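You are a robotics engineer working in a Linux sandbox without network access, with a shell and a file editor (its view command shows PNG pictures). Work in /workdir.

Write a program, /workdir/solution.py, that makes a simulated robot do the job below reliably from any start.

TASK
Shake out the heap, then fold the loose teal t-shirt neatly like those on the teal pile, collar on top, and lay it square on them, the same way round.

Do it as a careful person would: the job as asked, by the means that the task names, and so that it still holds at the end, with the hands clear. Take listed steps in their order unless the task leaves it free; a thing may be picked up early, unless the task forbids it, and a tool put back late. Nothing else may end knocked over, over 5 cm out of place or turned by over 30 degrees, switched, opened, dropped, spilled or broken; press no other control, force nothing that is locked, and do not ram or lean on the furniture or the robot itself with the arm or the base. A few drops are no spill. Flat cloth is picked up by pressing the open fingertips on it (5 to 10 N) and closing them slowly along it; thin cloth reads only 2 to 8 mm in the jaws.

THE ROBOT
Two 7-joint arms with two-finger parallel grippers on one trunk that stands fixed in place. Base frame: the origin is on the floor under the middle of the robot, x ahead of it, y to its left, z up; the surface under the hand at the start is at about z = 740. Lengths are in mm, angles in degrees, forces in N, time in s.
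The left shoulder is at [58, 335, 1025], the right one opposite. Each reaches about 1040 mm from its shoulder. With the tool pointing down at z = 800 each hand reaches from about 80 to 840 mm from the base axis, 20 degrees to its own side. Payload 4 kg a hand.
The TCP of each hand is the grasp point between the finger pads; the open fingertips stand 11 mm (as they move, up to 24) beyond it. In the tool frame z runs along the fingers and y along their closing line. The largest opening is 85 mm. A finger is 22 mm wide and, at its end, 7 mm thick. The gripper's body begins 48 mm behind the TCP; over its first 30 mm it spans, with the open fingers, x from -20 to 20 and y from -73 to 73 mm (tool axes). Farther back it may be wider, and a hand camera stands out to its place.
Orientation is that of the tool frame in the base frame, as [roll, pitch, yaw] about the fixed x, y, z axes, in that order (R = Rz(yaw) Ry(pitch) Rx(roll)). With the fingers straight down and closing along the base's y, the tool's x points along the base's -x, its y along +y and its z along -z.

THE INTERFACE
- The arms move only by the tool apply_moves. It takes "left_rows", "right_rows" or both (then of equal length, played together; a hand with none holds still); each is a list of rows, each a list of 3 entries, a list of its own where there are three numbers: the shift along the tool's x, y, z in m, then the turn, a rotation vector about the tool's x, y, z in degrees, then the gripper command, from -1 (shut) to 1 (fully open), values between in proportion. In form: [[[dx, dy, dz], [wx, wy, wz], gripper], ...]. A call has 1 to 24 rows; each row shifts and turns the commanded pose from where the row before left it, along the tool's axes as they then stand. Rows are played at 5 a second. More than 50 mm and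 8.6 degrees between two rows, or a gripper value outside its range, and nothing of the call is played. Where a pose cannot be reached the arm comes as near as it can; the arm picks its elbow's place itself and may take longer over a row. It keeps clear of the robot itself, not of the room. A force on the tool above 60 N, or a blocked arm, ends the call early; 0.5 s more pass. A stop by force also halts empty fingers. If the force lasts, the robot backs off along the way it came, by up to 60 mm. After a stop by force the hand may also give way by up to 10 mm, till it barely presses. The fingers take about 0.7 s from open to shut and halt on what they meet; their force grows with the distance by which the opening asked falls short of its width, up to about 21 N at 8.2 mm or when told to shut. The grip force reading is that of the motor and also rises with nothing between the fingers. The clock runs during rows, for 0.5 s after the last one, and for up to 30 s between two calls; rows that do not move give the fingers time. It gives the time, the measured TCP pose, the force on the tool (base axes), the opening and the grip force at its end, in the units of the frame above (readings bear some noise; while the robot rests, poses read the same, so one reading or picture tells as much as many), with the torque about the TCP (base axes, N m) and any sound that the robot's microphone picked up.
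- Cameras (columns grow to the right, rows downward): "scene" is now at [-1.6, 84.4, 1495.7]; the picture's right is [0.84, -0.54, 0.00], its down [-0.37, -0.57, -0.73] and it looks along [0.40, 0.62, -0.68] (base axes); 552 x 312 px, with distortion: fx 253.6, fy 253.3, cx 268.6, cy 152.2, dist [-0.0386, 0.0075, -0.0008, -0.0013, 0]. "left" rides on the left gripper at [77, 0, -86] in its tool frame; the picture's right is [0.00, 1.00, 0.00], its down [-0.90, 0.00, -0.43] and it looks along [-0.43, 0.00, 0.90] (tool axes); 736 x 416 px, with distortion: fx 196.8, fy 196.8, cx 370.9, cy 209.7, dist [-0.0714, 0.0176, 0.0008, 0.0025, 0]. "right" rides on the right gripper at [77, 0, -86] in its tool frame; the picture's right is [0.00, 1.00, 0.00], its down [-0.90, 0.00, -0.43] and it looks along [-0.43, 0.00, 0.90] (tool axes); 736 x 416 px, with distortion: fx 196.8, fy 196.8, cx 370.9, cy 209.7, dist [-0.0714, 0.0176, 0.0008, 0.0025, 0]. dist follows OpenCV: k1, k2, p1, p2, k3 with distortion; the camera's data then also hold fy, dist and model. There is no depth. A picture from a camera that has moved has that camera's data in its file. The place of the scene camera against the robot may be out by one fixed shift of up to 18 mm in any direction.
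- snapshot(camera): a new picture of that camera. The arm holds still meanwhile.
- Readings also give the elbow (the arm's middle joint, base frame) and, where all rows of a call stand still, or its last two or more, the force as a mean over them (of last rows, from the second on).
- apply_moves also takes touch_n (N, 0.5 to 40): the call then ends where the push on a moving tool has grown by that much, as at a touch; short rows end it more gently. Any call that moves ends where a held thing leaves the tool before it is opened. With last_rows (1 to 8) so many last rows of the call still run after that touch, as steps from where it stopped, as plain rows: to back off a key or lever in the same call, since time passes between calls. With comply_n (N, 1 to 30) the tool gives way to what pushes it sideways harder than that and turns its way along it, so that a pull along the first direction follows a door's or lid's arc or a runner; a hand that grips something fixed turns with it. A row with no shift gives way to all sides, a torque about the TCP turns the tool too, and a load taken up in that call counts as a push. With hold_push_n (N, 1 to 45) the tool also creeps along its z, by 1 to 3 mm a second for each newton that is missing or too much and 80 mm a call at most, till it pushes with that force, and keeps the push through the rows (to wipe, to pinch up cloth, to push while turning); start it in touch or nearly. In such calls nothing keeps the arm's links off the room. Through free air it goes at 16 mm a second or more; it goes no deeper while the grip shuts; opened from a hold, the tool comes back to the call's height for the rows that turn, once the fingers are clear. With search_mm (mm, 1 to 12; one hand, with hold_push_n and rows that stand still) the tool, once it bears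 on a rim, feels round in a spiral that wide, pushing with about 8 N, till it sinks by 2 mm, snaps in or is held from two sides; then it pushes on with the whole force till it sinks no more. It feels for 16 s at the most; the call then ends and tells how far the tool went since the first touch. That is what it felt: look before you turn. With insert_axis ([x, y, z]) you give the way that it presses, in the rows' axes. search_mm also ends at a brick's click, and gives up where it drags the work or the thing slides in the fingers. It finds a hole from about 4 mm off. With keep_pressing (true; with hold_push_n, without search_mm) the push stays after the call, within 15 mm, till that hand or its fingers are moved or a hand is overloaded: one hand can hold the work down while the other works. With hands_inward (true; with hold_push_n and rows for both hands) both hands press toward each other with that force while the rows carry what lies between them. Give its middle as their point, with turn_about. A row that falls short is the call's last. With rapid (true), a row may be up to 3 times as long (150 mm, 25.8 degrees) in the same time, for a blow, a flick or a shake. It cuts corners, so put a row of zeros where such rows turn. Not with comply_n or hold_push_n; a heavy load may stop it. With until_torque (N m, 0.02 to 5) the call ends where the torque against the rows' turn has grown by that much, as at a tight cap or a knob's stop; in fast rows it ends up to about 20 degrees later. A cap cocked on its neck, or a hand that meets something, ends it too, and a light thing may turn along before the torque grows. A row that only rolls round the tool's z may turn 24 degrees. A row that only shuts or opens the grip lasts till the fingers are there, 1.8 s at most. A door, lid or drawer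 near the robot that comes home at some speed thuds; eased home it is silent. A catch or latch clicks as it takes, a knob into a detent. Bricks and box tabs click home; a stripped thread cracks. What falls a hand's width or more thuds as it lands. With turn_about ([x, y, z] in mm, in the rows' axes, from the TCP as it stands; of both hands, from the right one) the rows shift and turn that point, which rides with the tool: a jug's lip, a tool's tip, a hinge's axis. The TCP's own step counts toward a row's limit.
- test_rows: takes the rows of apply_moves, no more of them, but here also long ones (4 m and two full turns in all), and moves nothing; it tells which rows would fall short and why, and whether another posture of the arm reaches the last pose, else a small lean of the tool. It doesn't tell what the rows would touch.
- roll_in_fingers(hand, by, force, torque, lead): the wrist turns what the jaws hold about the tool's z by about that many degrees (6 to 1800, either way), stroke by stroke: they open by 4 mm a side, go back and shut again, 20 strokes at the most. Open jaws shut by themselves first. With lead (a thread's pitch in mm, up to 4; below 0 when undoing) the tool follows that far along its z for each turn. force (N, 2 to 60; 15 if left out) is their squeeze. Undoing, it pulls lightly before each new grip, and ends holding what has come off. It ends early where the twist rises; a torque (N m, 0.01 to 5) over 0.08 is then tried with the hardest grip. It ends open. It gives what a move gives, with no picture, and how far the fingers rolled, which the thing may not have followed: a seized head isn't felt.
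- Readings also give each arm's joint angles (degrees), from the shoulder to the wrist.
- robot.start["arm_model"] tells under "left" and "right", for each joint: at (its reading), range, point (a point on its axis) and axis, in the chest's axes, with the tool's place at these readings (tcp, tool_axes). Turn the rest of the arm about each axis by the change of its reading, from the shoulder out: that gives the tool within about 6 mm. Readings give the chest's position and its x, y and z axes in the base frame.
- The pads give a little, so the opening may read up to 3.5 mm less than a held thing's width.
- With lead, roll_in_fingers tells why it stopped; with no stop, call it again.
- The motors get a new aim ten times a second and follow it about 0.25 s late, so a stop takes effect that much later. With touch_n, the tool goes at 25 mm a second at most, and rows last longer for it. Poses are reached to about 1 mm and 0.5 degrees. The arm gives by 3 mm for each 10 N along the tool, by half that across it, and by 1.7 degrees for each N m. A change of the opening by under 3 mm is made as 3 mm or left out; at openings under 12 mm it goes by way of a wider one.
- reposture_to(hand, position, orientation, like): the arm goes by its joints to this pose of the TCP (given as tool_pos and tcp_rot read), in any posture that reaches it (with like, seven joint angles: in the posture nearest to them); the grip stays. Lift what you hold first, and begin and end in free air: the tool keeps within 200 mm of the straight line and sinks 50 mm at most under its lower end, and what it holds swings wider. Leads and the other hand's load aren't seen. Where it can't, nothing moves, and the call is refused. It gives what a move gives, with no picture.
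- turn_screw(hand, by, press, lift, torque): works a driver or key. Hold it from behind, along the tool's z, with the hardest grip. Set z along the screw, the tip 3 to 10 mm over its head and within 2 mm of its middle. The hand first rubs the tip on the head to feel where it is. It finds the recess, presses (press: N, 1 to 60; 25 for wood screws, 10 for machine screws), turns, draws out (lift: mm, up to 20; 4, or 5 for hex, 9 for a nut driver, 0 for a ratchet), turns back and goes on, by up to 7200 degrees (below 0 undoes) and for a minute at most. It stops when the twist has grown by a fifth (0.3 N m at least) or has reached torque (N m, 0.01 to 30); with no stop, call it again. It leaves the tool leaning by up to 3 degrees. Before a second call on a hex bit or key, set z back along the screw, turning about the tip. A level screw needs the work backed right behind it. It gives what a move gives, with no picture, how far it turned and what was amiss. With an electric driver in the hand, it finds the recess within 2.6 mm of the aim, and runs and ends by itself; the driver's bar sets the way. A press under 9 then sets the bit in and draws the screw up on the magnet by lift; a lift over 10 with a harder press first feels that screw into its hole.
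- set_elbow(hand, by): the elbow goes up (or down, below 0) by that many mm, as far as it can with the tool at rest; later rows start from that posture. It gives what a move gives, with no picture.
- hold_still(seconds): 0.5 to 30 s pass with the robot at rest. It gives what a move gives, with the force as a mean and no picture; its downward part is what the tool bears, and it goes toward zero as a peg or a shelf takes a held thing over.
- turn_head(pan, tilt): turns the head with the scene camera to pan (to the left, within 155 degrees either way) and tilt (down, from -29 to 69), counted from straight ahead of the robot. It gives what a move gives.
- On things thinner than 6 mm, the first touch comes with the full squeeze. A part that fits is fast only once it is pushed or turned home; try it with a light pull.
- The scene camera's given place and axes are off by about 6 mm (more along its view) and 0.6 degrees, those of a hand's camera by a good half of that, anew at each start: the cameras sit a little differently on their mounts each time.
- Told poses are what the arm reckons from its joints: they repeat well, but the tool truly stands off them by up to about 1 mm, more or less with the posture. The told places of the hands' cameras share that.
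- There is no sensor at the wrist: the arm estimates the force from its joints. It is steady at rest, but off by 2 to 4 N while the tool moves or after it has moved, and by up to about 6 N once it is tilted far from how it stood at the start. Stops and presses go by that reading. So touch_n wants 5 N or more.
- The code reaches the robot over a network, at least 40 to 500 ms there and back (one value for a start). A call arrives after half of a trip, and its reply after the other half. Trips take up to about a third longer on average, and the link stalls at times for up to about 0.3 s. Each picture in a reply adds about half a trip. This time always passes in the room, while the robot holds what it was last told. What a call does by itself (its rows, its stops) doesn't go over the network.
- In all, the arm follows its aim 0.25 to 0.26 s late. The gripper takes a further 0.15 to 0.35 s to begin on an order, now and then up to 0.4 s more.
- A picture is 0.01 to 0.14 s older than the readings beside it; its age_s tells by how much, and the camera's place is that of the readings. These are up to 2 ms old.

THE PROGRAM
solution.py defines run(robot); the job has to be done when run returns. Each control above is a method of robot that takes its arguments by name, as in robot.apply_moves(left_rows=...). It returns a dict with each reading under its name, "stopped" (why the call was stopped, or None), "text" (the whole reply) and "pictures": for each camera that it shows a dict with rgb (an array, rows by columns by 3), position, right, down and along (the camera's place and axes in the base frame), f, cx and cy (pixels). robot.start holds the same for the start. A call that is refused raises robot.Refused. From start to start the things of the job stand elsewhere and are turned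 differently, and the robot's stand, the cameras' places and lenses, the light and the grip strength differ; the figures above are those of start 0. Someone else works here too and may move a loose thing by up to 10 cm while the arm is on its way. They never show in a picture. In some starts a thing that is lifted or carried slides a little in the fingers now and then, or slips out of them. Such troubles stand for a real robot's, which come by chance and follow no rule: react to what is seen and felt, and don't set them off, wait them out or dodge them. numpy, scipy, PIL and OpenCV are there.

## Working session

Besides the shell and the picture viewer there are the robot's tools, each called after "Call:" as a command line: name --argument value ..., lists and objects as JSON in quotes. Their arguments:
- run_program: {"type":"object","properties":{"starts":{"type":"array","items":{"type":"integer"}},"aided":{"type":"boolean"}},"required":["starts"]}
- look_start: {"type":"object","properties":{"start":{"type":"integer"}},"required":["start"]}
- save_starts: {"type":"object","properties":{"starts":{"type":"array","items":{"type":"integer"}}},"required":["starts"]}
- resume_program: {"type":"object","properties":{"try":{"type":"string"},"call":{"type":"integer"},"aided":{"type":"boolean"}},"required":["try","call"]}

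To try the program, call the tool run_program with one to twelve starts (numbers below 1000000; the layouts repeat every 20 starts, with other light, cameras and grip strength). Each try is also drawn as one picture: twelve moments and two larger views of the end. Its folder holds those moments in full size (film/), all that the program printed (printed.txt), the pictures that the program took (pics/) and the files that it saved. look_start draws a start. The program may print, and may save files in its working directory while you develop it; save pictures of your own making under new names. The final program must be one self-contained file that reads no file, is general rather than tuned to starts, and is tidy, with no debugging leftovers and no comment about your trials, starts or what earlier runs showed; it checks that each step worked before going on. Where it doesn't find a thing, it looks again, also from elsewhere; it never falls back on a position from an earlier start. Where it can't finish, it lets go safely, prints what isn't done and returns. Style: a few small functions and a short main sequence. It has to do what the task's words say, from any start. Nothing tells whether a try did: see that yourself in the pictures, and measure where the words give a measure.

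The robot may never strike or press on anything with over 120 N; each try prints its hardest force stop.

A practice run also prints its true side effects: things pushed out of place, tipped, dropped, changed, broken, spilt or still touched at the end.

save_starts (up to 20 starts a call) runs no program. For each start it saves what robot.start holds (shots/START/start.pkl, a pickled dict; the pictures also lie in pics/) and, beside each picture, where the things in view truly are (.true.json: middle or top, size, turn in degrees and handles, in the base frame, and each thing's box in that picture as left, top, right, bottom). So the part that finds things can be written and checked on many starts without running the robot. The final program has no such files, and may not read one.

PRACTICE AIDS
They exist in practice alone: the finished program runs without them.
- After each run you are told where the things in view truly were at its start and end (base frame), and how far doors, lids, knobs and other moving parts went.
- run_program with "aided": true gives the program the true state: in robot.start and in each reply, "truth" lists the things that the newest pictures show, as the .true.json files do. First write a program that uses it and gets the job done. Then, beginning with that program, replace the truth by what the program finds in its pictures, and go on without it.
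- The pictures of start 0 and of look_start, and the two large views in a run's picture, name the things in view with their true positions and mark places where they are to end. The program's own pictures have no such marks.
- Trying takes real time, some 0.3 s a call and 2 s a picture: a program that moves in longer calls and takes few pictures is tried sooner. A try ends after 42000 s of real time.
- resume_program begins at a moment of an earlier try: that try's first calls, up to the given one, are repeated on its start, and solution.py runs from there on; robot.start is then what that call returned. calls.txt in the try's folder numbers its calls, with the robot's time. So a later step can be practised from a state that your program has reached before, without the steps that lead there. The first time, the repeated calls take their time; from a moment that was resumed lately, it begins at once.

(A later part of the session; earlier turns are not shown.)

View /tmp/a.jpg

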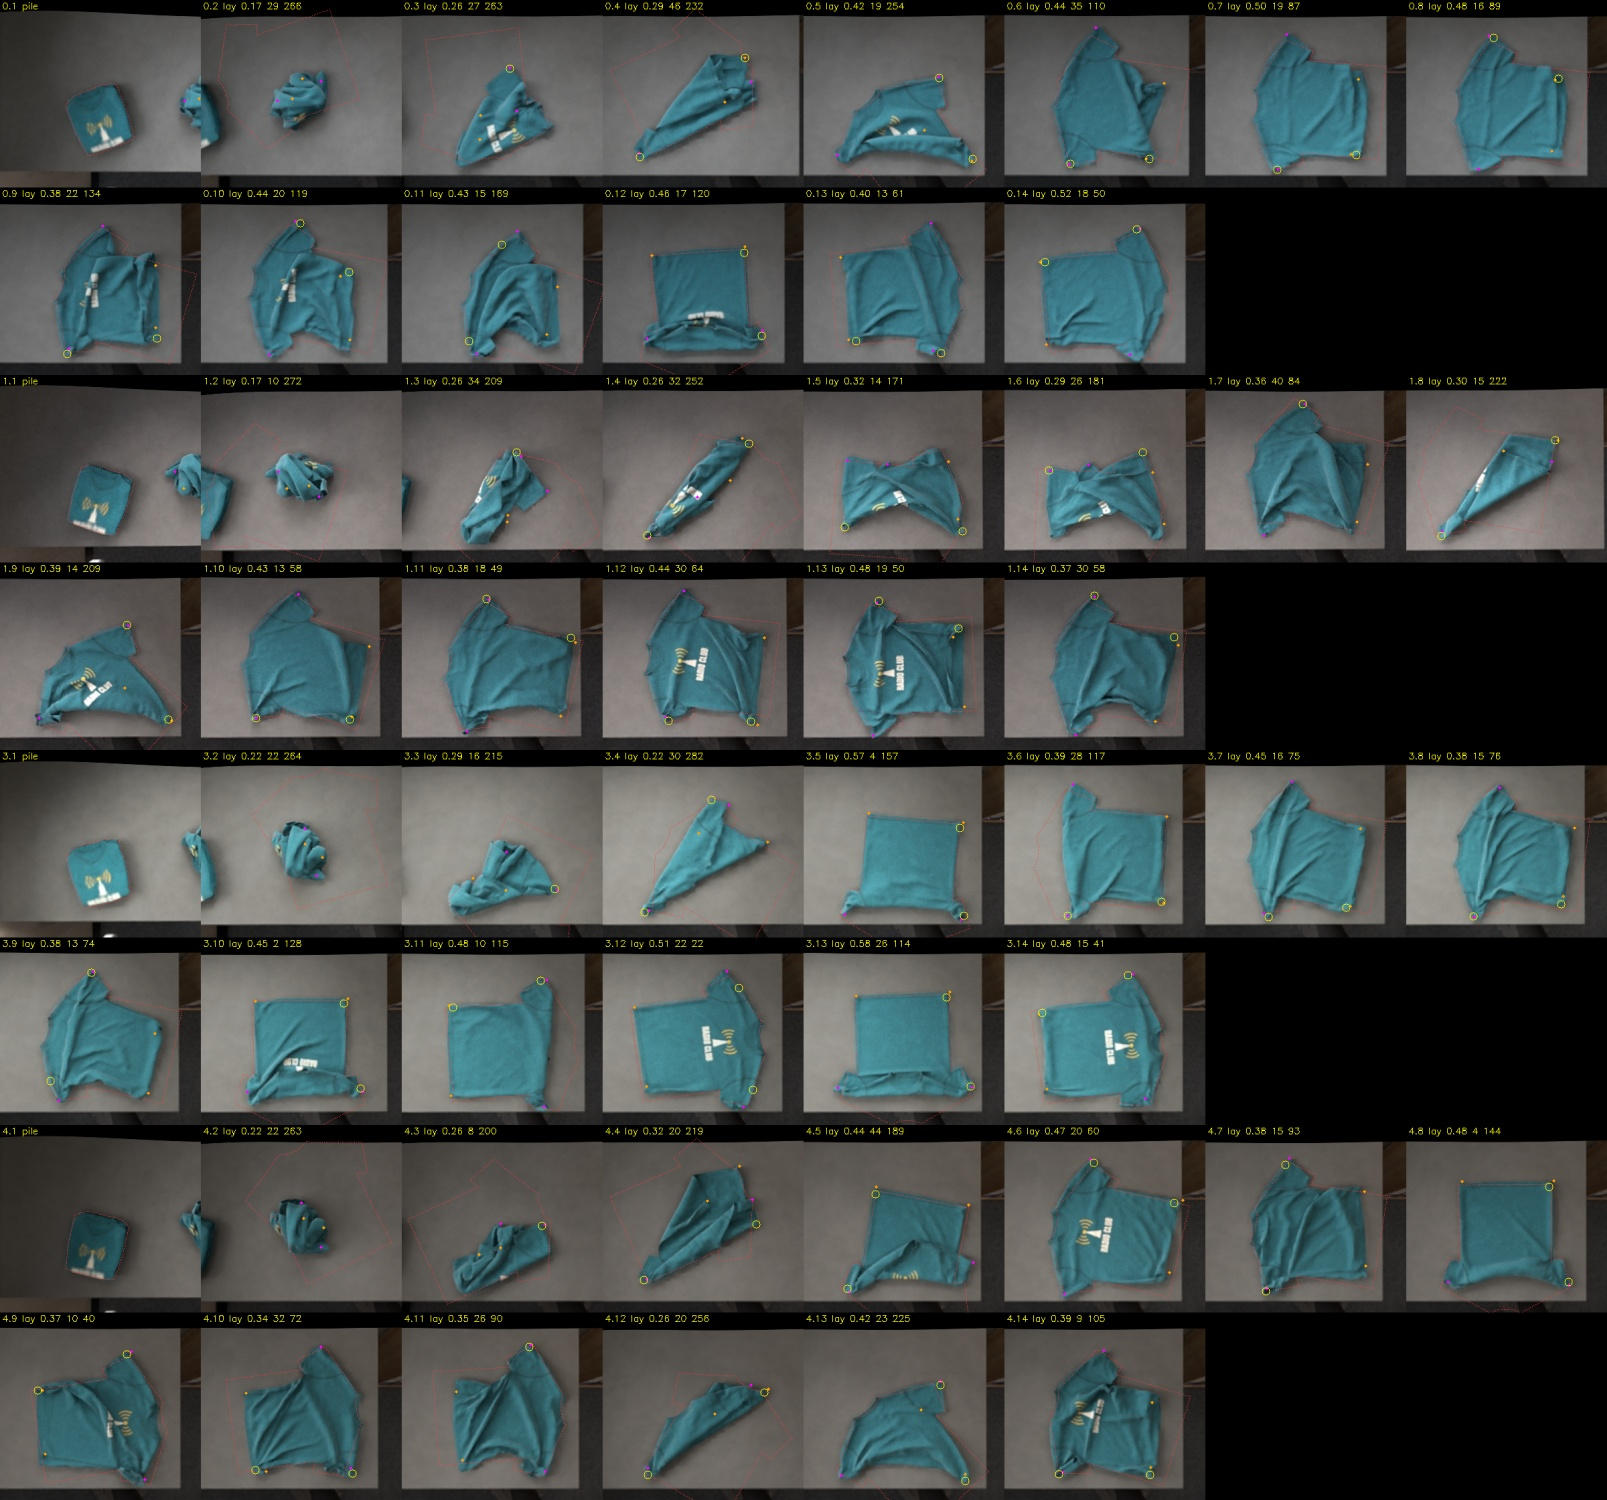

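```bash
cd /workdir; wc -l dev/*.py; ls runs
```

```text
   241 dev/cloth.py
    25 dev/e1.py
    15 dev/e2.py
    61 dev/exp1.py
    25 dev/exp2.py
    79 dev/exp3.py
    25 dev/exp4.py
    15 dev/exp5.py
    36 dev/fake.py
    32 dev/geo.py
    41 dev/hook.py
   129 dev/jit.py
    49 dev/kin.py
   586 dev/main.py
   586 dev/main_r010.py
   428 dev/main_v0.py
    18 dev/ov.py
    12 dev/pv.py
    82 dev/rig.py
   195 dev/sim.py
     9 dev/strip.py
    12 dev/t1.py
    19 dev/t2.py
    37 dev/t3.py
     5 dev/t4.py
    15 dev/t5.py
    18 dev/t6.py
    28 dev/tl.py
    37 dev/x1.py
    37 dev/x1_r010.py
  2897 total
002_start1
003_start0
004_start0
004_start1
004_start10
004_start11
004_start2
004_start3
004_start4
004_start5
004_start6
004_start7
004_start8
004_start9
005_start5
006_start0
007_start0
007_start1
007_start10
007_start11
007_start2
007_start3
007_start4
007_start5
007_start6
007_start7
007_start8
007_start9
008_start0
008_start1
008_start2
008_start3
009_start0
009_start1
009_start2
009_start3
010_start0
010_start1
010_start10
010_start11
010_start2
010_start3
010_start4
010_start5
010_start6
010_start7
010_start8
010_start9
```

```bash
cd /workdir/dev; sed -n 1,420p main.py
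```

```text
"""Shakes out a t-shirt, folds it and lays it on the pile of folded ones."""
import cv2
import numpy as np
from numpy.linalg import norm
from scipy.interpolate import CubicHermiteSpline
from scipy.spatial.transform import Rotation

HANDS = ('left', 'right')
SHOULDER = {'left': np.array([58., 335.]), 'right': np.array([58., -335.])}
SHOULDER_HEIGHT, HAND = 1025, 325     # HAND: from the wrist to the fingertips
DOWN = Rotation.from_euler('xyz', [180, 0, 180], degrees=True)
TABLE = 740.5
NIP = 42                      # opening of the fingers for a pinch
MIDDLE = 192                  # y of the work spot, which both hands reach
CELL, CORNER = 2.5, np.array([200., -180.])    # grid of the top views



def mirrored(half):
    return np.array(half + [(x, -y) for x, y in half[::-1]], float)


# Outlines of the shirt: x runs from the hem to the collar, y across.
SHIRT = mirrored([(0, 175), (288, 172), (275, 210), (385, 243), (438, 135), (480, 57), (468, 25)])
BODY = SHIRT * [1, .8]
LENGTH, WIDTH = 236, 208      # of a folded shirt
PACKET = mirrored([(-120, 60), (-114, 93), (-20, 104), (90, 103), (104, 85), (113, 55)])
STRIP = mirrored([(0, 98), (452, 105), (480, 57), (468, 25)])
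PILE_HEIGHT, FOLD, SHAPE, RISE, GRASP, END = 41, 226, .5, .92, (72, 56, 7, 14), 40


def unit(vector):
    return vector / max(norm(vector), 1e-9)


def heading(vector):
    return np.degrees(np.arctan2(vector[1], vector[0]))


def turned(points, angle):
    c, s = np.cos(np.radians(angle)), np.sin(np.radians(angle))
    return np.asarray(points, float) @ np.array([[c, s], [-s, c]])


def placed(points, pose):
    return turned(points, pose[2]) + pose[:2]


def local(points, pose):
    return turned(points - pose[:2], -pose[2])


# ---------------------------------------------------------------- arms

def finger_length(opening):
    """How far the fingertips stand beyond the TCP."""
    return np.sqrt(57.15 ** 2 - (opening / 2 - 5) ** 2) - 33.15


def strain(hand, point, leans, liked=(0, 0)):
    """How awkward it is for an arm to reach a point with each of some leans of the fingers."""
    tilt = np.radians(norm(leans, axis=-1))
    level = norm(point[:2] - SHOULDER[hand] - HAND * np.radians(leans) * np.sinc(tilt / np.pi)[..., None], axis=-1)
    above = point[2] + HAND * np.cos(tilt) - SHOULDER_HEIGHT
    return (np.radians(norm(leans - liked, axis=-1)) ** 2 + (np.maximum(np.hypot(level, above) - 665, 0) / 45) ** 2
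            + (np.maximum(340 + max(above.max(), 0) / 4 - level, 0) / 130) ** 2)


def easy_lean(hand, point):
    """The lean of the fingers (a level vector, in degrees) that keeps a point well in reach."""
    leans = np.arange(-35, 66, .25)[:, None] * unit(point[:2] - SHOULDER[hand])
    return leans[np.argmin(strain(hand, point, leans))]


def square_on(hand, point, closing, yaw, splay):
    """A yaw near a given one, and a lean, at which level fingertips close about along a direction."""
    yaws, tilts = np.mgrid[-330:-29:5, -44:45:2]
    yaws = yaws + heading(point - SHOULDER[hand])
    leans = tilts[..., None] * np.dstack([np.cos(np.radians(yaws)), np.sin(np.radians(yaws))])
    askew = np.sin(np.radians(yaws + 90 - heading(closing)))
    best = np.argmin(strain(hand, np.array([*point, TABLE]), leans, splay) + 2 * askew ** 2 + ((yaws - yaw) / 260) ** 2)
    return yaws.flat[best], leans.reshape(-1, 2)[best]


def spot(hand, xy, height, yaw=-180, opening=0, lean=None, splay=None):
    """A waypoint: fingertip place, yaw, opening, and lean beyond the easy one."""
    point = np.array([*xy, TABLE + height])
    bearing = heading(point[:2] - SHOULDER[hand])
    if splay is not None and norm(splay) > 0:
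        leans = np.mgrid[-40:41, -40:41].reshape(2, -1).T + easy_lean(hand, point)
        lean = leans[np.argmin(strain(hand, point, leans, splay))]
    extra = (0, 0) if lean is None else lean - easy_lean(hand, point)
    return np.array([*point, np.clip(yaw, bearing - 340, bearing - 20), opening, *extra])


def shifted(way, xy=(0, 0), up=0, opening=None):
    way = way + [*xy, up, 0, 0, 0, 0]
    way[4] = way[4] if opening is None else opening
    return way


def tool_pose(hand, way):
    lean = easy_lean(hand, way) + way[5:]
    turn = (Rotation.from_rotvec([lean[1], -lean[0], 0], degrees=True)
            * Rotation.from_euler('z', way[3], degrees=True) * DOWN)
    return way[:3] - turn.apply([0, 0, finger_length(way[4])]), turn


class Arms:
    """Plays waypoints on both arms and keeps track of the commanded poses."""

    def __init__(self, robot):
        self.robot, self.state = robot, robot.start
        self.aim = {hand: self.measured(hand, -160, 85) for hand in HANDS}

    def measured(self, hand, near_yaw, opening):
        turn = Rotation.from_euler('xyz', self.state[hand + '_tcp_rot'], degrees=True)
        axis = turn.apply([0, 0, 1.])
        lean = unit(axis[:2]) * np.degrees(np.arccos(np.clip(-axis[2], -1, 1)))
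        upright = Rotation.from_rotvec([-lean[1], lean[0], 0], degrees=True) * turn * DOWN.inv()
        yaw = (upright.as_rotvec(degrees=True)[2] - near_yaw + 180) % 360 - 180 + near_yaw
        tip = self.state[hand + '_tool_pos'] + axis * finger_length(opening)
        return spot(hand, tip[:2], tip[2] - TABLE, yaw, opening, lean)

    def width(self, hand):
        return self.state[hand + '_grip_width']

    def push(self, hand):
        return self.state[hand + '_wrist_force'][2]

    def rows(self, hand, start, end, count):
        ways = np.linspace(start, end, count + 1)
        poses = [tool_pose(hand, way) for way in ways]
        return [[(turn.inv().apply(there - here) / 1000).tolist(),
                 (turn.inv() * next_turn).as_rotvec(degrees=True).tolist(),
                 float(np.clip(way[4] / 42.5 - 1, -1, 1))]
                for (here, turn), (there, next_turn), way in zip(poses, poses[1:], ways[1:])]

    def plan(self, ways, step, grip_step):
        """The rows that lead through the waypoints, with the aims after each."""
        at, plan = self.aim, []
        limits = np.array([step / 1000, 12 if step > 49 else 8.4])
        for ends in zip(*ways.values()):
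            ends = dict(zip(ways, ends))
            count, need = 0, max(1, *(abs(ends[h][4] - at[h][4]) / grip_step for h in ways))
            while need > count:
                count = int(np.ceil(need))
                rows = {h: self.rows(h, at[h], ends[h], count) for h in ways}
                need = count * max((norm(row[:2], axis=1) / limits).max() for h in ways for row in rows[h])
            plan += [{h: (rows[h][i], at[h] + (ends[h] - at[h]) * (i + 1) / count) for h in ways}
                     for i in range(count)]
            at = ends
        return plan

    def move(self, ways, step=80, grip_step=85, **options):
        """Moves hands together through their waypoints; tells whether they got to the end."""
        if step > 49:
            options['rapid'] = True
        plan = self.plan(ways, step, grip_step)
        while plan:
            part, plan = plan[:24], plan[24:]
            self.state = self.robot.apply_moves(**{h + '_rows': [p[h][0] for p in part] for h in ways}, **options)
            for hand in ways:
                aim = part[-1][hand][1]
                now = self.measured(hand, aim[3], aim[4])
                resting = aim[2] < TABLE + 25 and norm(now[:4] - aim[:4]) < 9
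                self.aim[hand] = aim if resting and not self.state['stopped'] else now
            if self.state['stopped']:
                return False
        return True

    def reach(self, ways, **options):
        """As move, but goes on to the last waypoints after a stop."""
        if not self.move(ways, **options):
            self.move({hand: way[-1:] for hand, way in ways.items()}, **options)


# ---------------------------------------------------------------- seeing

def top_view(picture, height):
    """The picture as seen from straight above, on a level plane; rows run along y."""
    x, y = np.meshgrid(np.arange(350) * CELL + CORNER[0], np.arange(560) * CELL + CORNER[1])
    rays = np.dstack([x, y, np.full(x.shape, TABLE + height)]) - picture['position']
    depth = np.maximum(rays @ picture['along'], 1)
    u, v = rays @ picture['right'] / depth, rays @ picture['down'] / depth
    k1, k2, p1, p2, k3 = picture['dist']
    r2 = u * u + v * v
    gain = 1 + r2 * (k1 + r2 * (k2 + r2 * k3))
    cols = (u * gain + 2 * p1 * u * v + p2 * (r2 + 2 * u * u)) * picture['f'] + picture['cx']
    rows = (v * gain + 2 * p2 * u * v + p1 * (r2 + 2 * v * v)) * picture['fy'] + picture['cy']
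    return cv2.remap(picture['rgb'], np.float32(cols), np.float32(rows), cv2.INTER_LINEAR)


def disc(radius):
    size = 2 * round(radius / CELL) + 1
    return cv2.getStructuringElement(cv2.MORPH_ELLIPSE, (size, size))


def outlines(mask):
    return cv2.findContours(mask, cv2.RETR_EXTERNAL, cv2.CHAIN_APPROX_NONE)[0]


class Patch:
    """One piece of teal cloth in a top view: its rim, its inside and its print, as points."""

    def __init__(self, contour, printed):
        mask = cv2.drawContours(np.zeros(printed.shape, np.uint8), [contour], 0, 1, -1)
        self.rim = max(outlines(mask), key=len)[:, 0] * CELL + CORNER
        self.inside = np.argwhere(mask)[:, ::-1] * CELL + CORNER
        self.print = np.argwhere(cv2.erode(mask, disc(8)) & printed)[:, ::-1] * CELL + CORNER
        self.centre = self.inside.mean(0)
        self.area = len(self.inside) * CELL ** 2
        self.face_up = len(self.print) * CELL ** 2 > 700

    def corner(self, near, outward, radius=60):
        """The point of the rim around a place that juts out farthest in a direction."""
        away = norm(self.rim - near, axis=1)
        rim = self.rim[away < max(radius, away.min() + 15)]
        return rim[np.argmax(rim @ outward)]

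    def inward(self, point):
        return unit(self.inside[norm(self.inside - point, axis=1) < 45].mean(0) - point)


def patches(picture, height=3, folded=False):
    """The teal things in a picture. The print of a folded shirt runs to its edge, so its hull is taken."""
    view = top_view(picture, height).astype(np.float32)
    grey = np.median(view[view.min(2) > 30], axis=0)
    red, green, blue = cv2.split(cv2.GaussianBlur(view * (grey.mean() / grey), (0, 0), 0.8))
    cyan = (green + blue) / 2
    teal = cv2.morphologyEx(np.uint8(cyan - red > 0.26 * cyan + 4), cv2.MORPH_OPEN, disc(3))
    printed = (teal == 0) & (red > 1.7 * np.median(red[teal > 0]))
    found = [c for c in outlines(cv2.morphologyEx(teal, cv2.MORPH_CLOSE, disc(8))) if cv2.contourArea(c) * CELL ** 2 > 9000]
    return [Patch(cv2.convexHull(c) if folded else c, printed) for c in found]


def distance_map(outline):
    """Distance from an outline, above zero outside of it, on a grid of 2 mm round the origin."""
    mask = cv2.fillPoly(np.zeros((800, 800), np.uint8), [np.int32(np.round(outline / 2 + 400))], 1)
    return 2 * (cv2.distanceTransform(1 - mask, cv2.DIST_L2, 5) - cv2.distanceTransform(mask, cv2.DIST_L2, 5))


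def read_map(grid, points):
    index = np.clip(np.int32(points / 2 + 400.5), 0, 799)
    return grid[index[..., 1], index[..., 0]]


def fit(patch, outline, guess=None):
    """The pose (x, y, angle) at which an outline follows most of a patch's rim, and that share."""
    gaps = distance_map(outline)
    middle = np.argwhere(gaps < 0)[:, ::-1].mean(0) * 2 - 800
    rim = patch.rim[::max(1, len(patch.rim) // 150)]
    centre, angle = (patch.centre, 0) if guess is None else (placed(middle, guess), guess[2])
    for step, turns in ((16, np.arange(0, 360, 5) if guess is None else np.arange(-15, 16, 5)),
                        (5, np.arange(-6, 7, 1.5)), (1.5, np.arange(-2, 2.1, .5))):
        reward = np.exp(-(gaps / (9 + step)) ** 2) - np.clip(gaps / 60 - .15, 0, .6)
        shifts = np.mgrid[-5:6, -5:6].reshape(2, -1).T * step
        scores = np.array([read_map(reward, turned(rim - centre - shifts[:, None], -angle - turn) + middle).mean(1)
                           for turn in turns])
        i, j = np.unravel_index(np.argmax(scores), scores.shape)
        centre, angle = centre + shifts[j], angle + turns[i]
    return np.array([*(centre - turned(middle, angle)), (angle + 180) % 360 - 180]), scores.max()


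def misfit(patch, outline, pose):
    """How far a patch sticks out of an outline, and how far it falls short of it."""
    edge = np.concatenate([np.linspace(a, b, 12) for a, b in zip(outline, np.roll(outline, 1, 0))])
    return (read_map(distance_map(outline), local(patch.rim, pose)).max(),
            read_map(distance_map(local(patch.rim, pose)), edge).max())


class Trouble(Exception):
    """A step cannot be done."""


def look(arms, over=(480, 230), height=500):
    """Takes the hands out of the way and a picture from above with the left one."""
    ends = {'left': spot('left', over, height, -180, 85), 'right': spot('right', (520, -130), 230, -180, 85)}
    arms.reach({hand: [end] for hand, end in ends.items()})
    return arms.robot.snapshot(camera='left')['pictures']['left']


def pile_pose(patch):
    """The pose of a folded shirt, its angle toward the collar; the print lies by the fold."""
    toward = heading(patch.centre - patch.print.mean(0))
    return fit(patch, PACKET, np.array([*patch.centre, toward]))[0]


def find_pile(arms, near=None):
    """The pile's patch and pose: of the teal things, the one most like a folded shirt."""
    views = [((470, 520), 500), ((420, 680), 450), ((520, 300), 500)]
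    for over, height in views if near is None else [(near[:2] - (25, 0), 330)] + views:
        found = [(p, pile_pose(p)) for p in patches(look(arms, over, height), PILE_HEIGHT - 8, True) if p.face_up]
        found = [(sum(misfit(p, PACKET, pose)), p, pose) for p, pose in found
                 if near is None or norm(pose[:2] - near[:2]) < 150]
        if found and min(f[0] for f in found) < 70:
            return min(found, key=lambda f: f[0])[1:]
    raise Trouble('the pile is not to be seen')


def find_shirt(arms, pile, height=3, folded=False):
    for over in ((480, 230), (420, 150), (560, 400)):
        found = [p for p in patches(look(arms, over), height, folded) if norm(p.centre - pile[:2]) > 140]
        if found:
            return max(found, key=lambda patch: patch.area)
    raise Trouble('the loose shirt is not to be seen')


# ---------------------------------------------------------------- handling cloth

def awkward(edges):
    """How much the arms must cross or overreach to take two edges, the first with the left hand."""
    (left, _), (right, _) = edges
    reach = max(norm(left - SHOULDER['left']), norm(right - SHOULDER['right']))
    return max(right[1] - left[1] + 60, 0) + 2 * max(reach - 840, 0) + (right[1] - left[1]) / 50


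def pinch(arms, edges, yaws=(-170, -140), opening=NIP, depth=36, dip=0, force=9):
    """Presses on the cloth inside of each (edge, inward) and gathers it; tells whether all hands hold it."""
    press, gather = {}, {}
    for hand, (edge, inward), yaw in zip(HANDS, edges, yaws):
        point = edge + inward * (depth - opening / 2)
        yaw, lean = square_on(hand, point, inward, yaw, splay(hand, dict(zip(HANDS, (e[0] for e in edges)))))
        closing = turned([0, 1], yaw)
        closing *= closing @ inward
        gather[hand] = closing * opening / 2
        height = 3 + 11 * np.sin(np.radians(norm(lean))) + opening / 2 * np.sin(np.radians(dip))
        press[hand] = spot(hand, point, height, yaw, opening, lean + dip * closing)
    arms.reach({h: [shifted(p, up=90), shifted(p, up=30), shifted(p, up=30)] for h, p in press.items()})
    idle = {hand: arms.push(hand) for hand in press}
    arms.move({h: [shifted(p, up=8), p, p] for h, p in press.items()}, step=25)
    for hand in press:
        press[hand] = shifted(press[hand], up=np.clip((arms.push(hand) - idle[hand] - force) / 3, -3.5, 12))
    shut = {h: shifted(p, gather[h], opening=0) for h, p in press.items()}
    arms.reach({h: [press[h], shut[h], shut[h]] for h in press}, step=25, grip_step=opening / 4.9)
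    arms.reach({h: [shifted(shut[h], up=25)] for h in press}, step=26)
    if not holding(arms, press):
        let_go(arms, press)
        return False
    return True


def holding(arms, hands=HANDS):
    return all(arms.width(hand) > 0.8 for hand in hands)


def let_go(arms, hands=HANDS, away=(0, 0)):
    """Opens the fingers, drawing them away from the cloth, and lifts them."""
    opened = {h: shifted(arms.aim[h], np.multiply(away, 22), opening=45) for h in hands}
    arms.reach({h: [way, way, shifted(way, np.multiply(away, 12), 40), shifted(way, np.multiply(away, 12), 88)]
                for h, way in opened.items()}, step=49, grip_step=23)


def splay(hand, points):
    """The lean that keeps a hand's wrist clear of the other one when they hold close together."""
    across = 2 * (np.mean(list(points.values()), axis=0) - points[hand])
    return unit(across) * np.clip((290 - norm(across)) / 8, 0, 15)


def carry(arms, pose, path, **options):
    """Moves both hands as one, from a pose through steps of (x, y, angle, height)."""
    ways = {hand: [] for hand in HANDS}
    for step in np.array(path, float):
        points = {hand: placed(local(arms.aim[hand][:2], pose), step) for hand in HANDS}
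        for hand in HANDS:
            yaw = arms.aim[hand][3] + step[2] - pose[2]
            ways[hand].append(spot(hand, points[hand], step[3], yaw, splay=splay(hand, points)))
    arms.reach(ways, **options)
    return holding(arms)


# ---------------------------------------------------------------- shaking out

def pick_heap(arms, patch):
    """Nips a few layers at the top of a heap with the left hand."""
    for height in (45, 30, 15, 4):
        way = spot('left', patch.centre, height, -180, 45)
        shut = shifted(way, opening=0)
        arms.reach({'left': [shifted(way, up=90)]})
        arms.reach({'left': [way, shut, shut, shifted(shut, up=90)]}, step=45, grip_step=23)
        if holding(arms, ['left']):
            return True
    return False


def trail(arms):
    """Shakes the shirt out from the left hand and trails it on the table, its lowest tip first."""
    top, end = np.array([830, 0]), np.array([350, 490])
    arms.reach({'left': [spot('left', (arms.aim['left'][:2] + top) / 2, 420), spot('left', top - (60, 0), 560)]})
    arms.reach({'left': [spot('left', top + (-60, y), 560) for y in (120, 0, 120, 0)]}, step=125)
    arms.reach({'left': [spot('left', top, 500), spot('left', end + (top - end) * .25, 60), spot('left', end, 15)]},
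               step=65)
    let_go(arms, ['left'], unit(end - top))


def spread(arms, edges, slant=0):
    """Lifts the shirt taut by two edges, shakes it and draws it onto the table."""
    skew = (heading(edges[0][0] - edges[1][0]) + 90) % 360 - 180
    if not pinch(arms, edges, (skew / 2 - 175, skew / 2 - 140)):
        return
    pose = np.array([*(arms.aim['left'][:2] + arms.aim['right'][:2]) / 2, skew])
    high = np.array([720, MIDDLE, 0])
    carry(arms, pose, [(*(pose + (high - pose) * f), 30 + 480 * f ** .7) for f in (.2, .45, .7, 1)])
    carry(arms, high, [(*(high + (x, 0, 0)), 510 + x / 3) for x in (-110, 0, -110, 0)], step=125)
    y = MIDDLE - 3.6 * slant
    carry(arms, high, [(880, y, slant, 470), (880, y, slant, 460), (455, y, slant, 50), (345, y, slant, 12)], step=60)
    let_go(arms, HANDS, (-1, 0))


def side_edges(patch, pose, side):
    """Where to take the hem and the sleeve on one side of the shirt, and how far those lie out of place."""
    edges, off = [], 0
    for x, y, outward, inset in ((0, 175, (-1, side), 14), (385, 243, (.5, side), -8)):
        due = placed((x, side * y), pose)
        corner = patch.corner(due, turned(outward, pose[2]))
        edges.append((corner + turned((inset, 0), pose[2]), turned((0, -side), pose[2])))
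        off += max(norm(corner - due) - 15, 0)
    return edges, off
```

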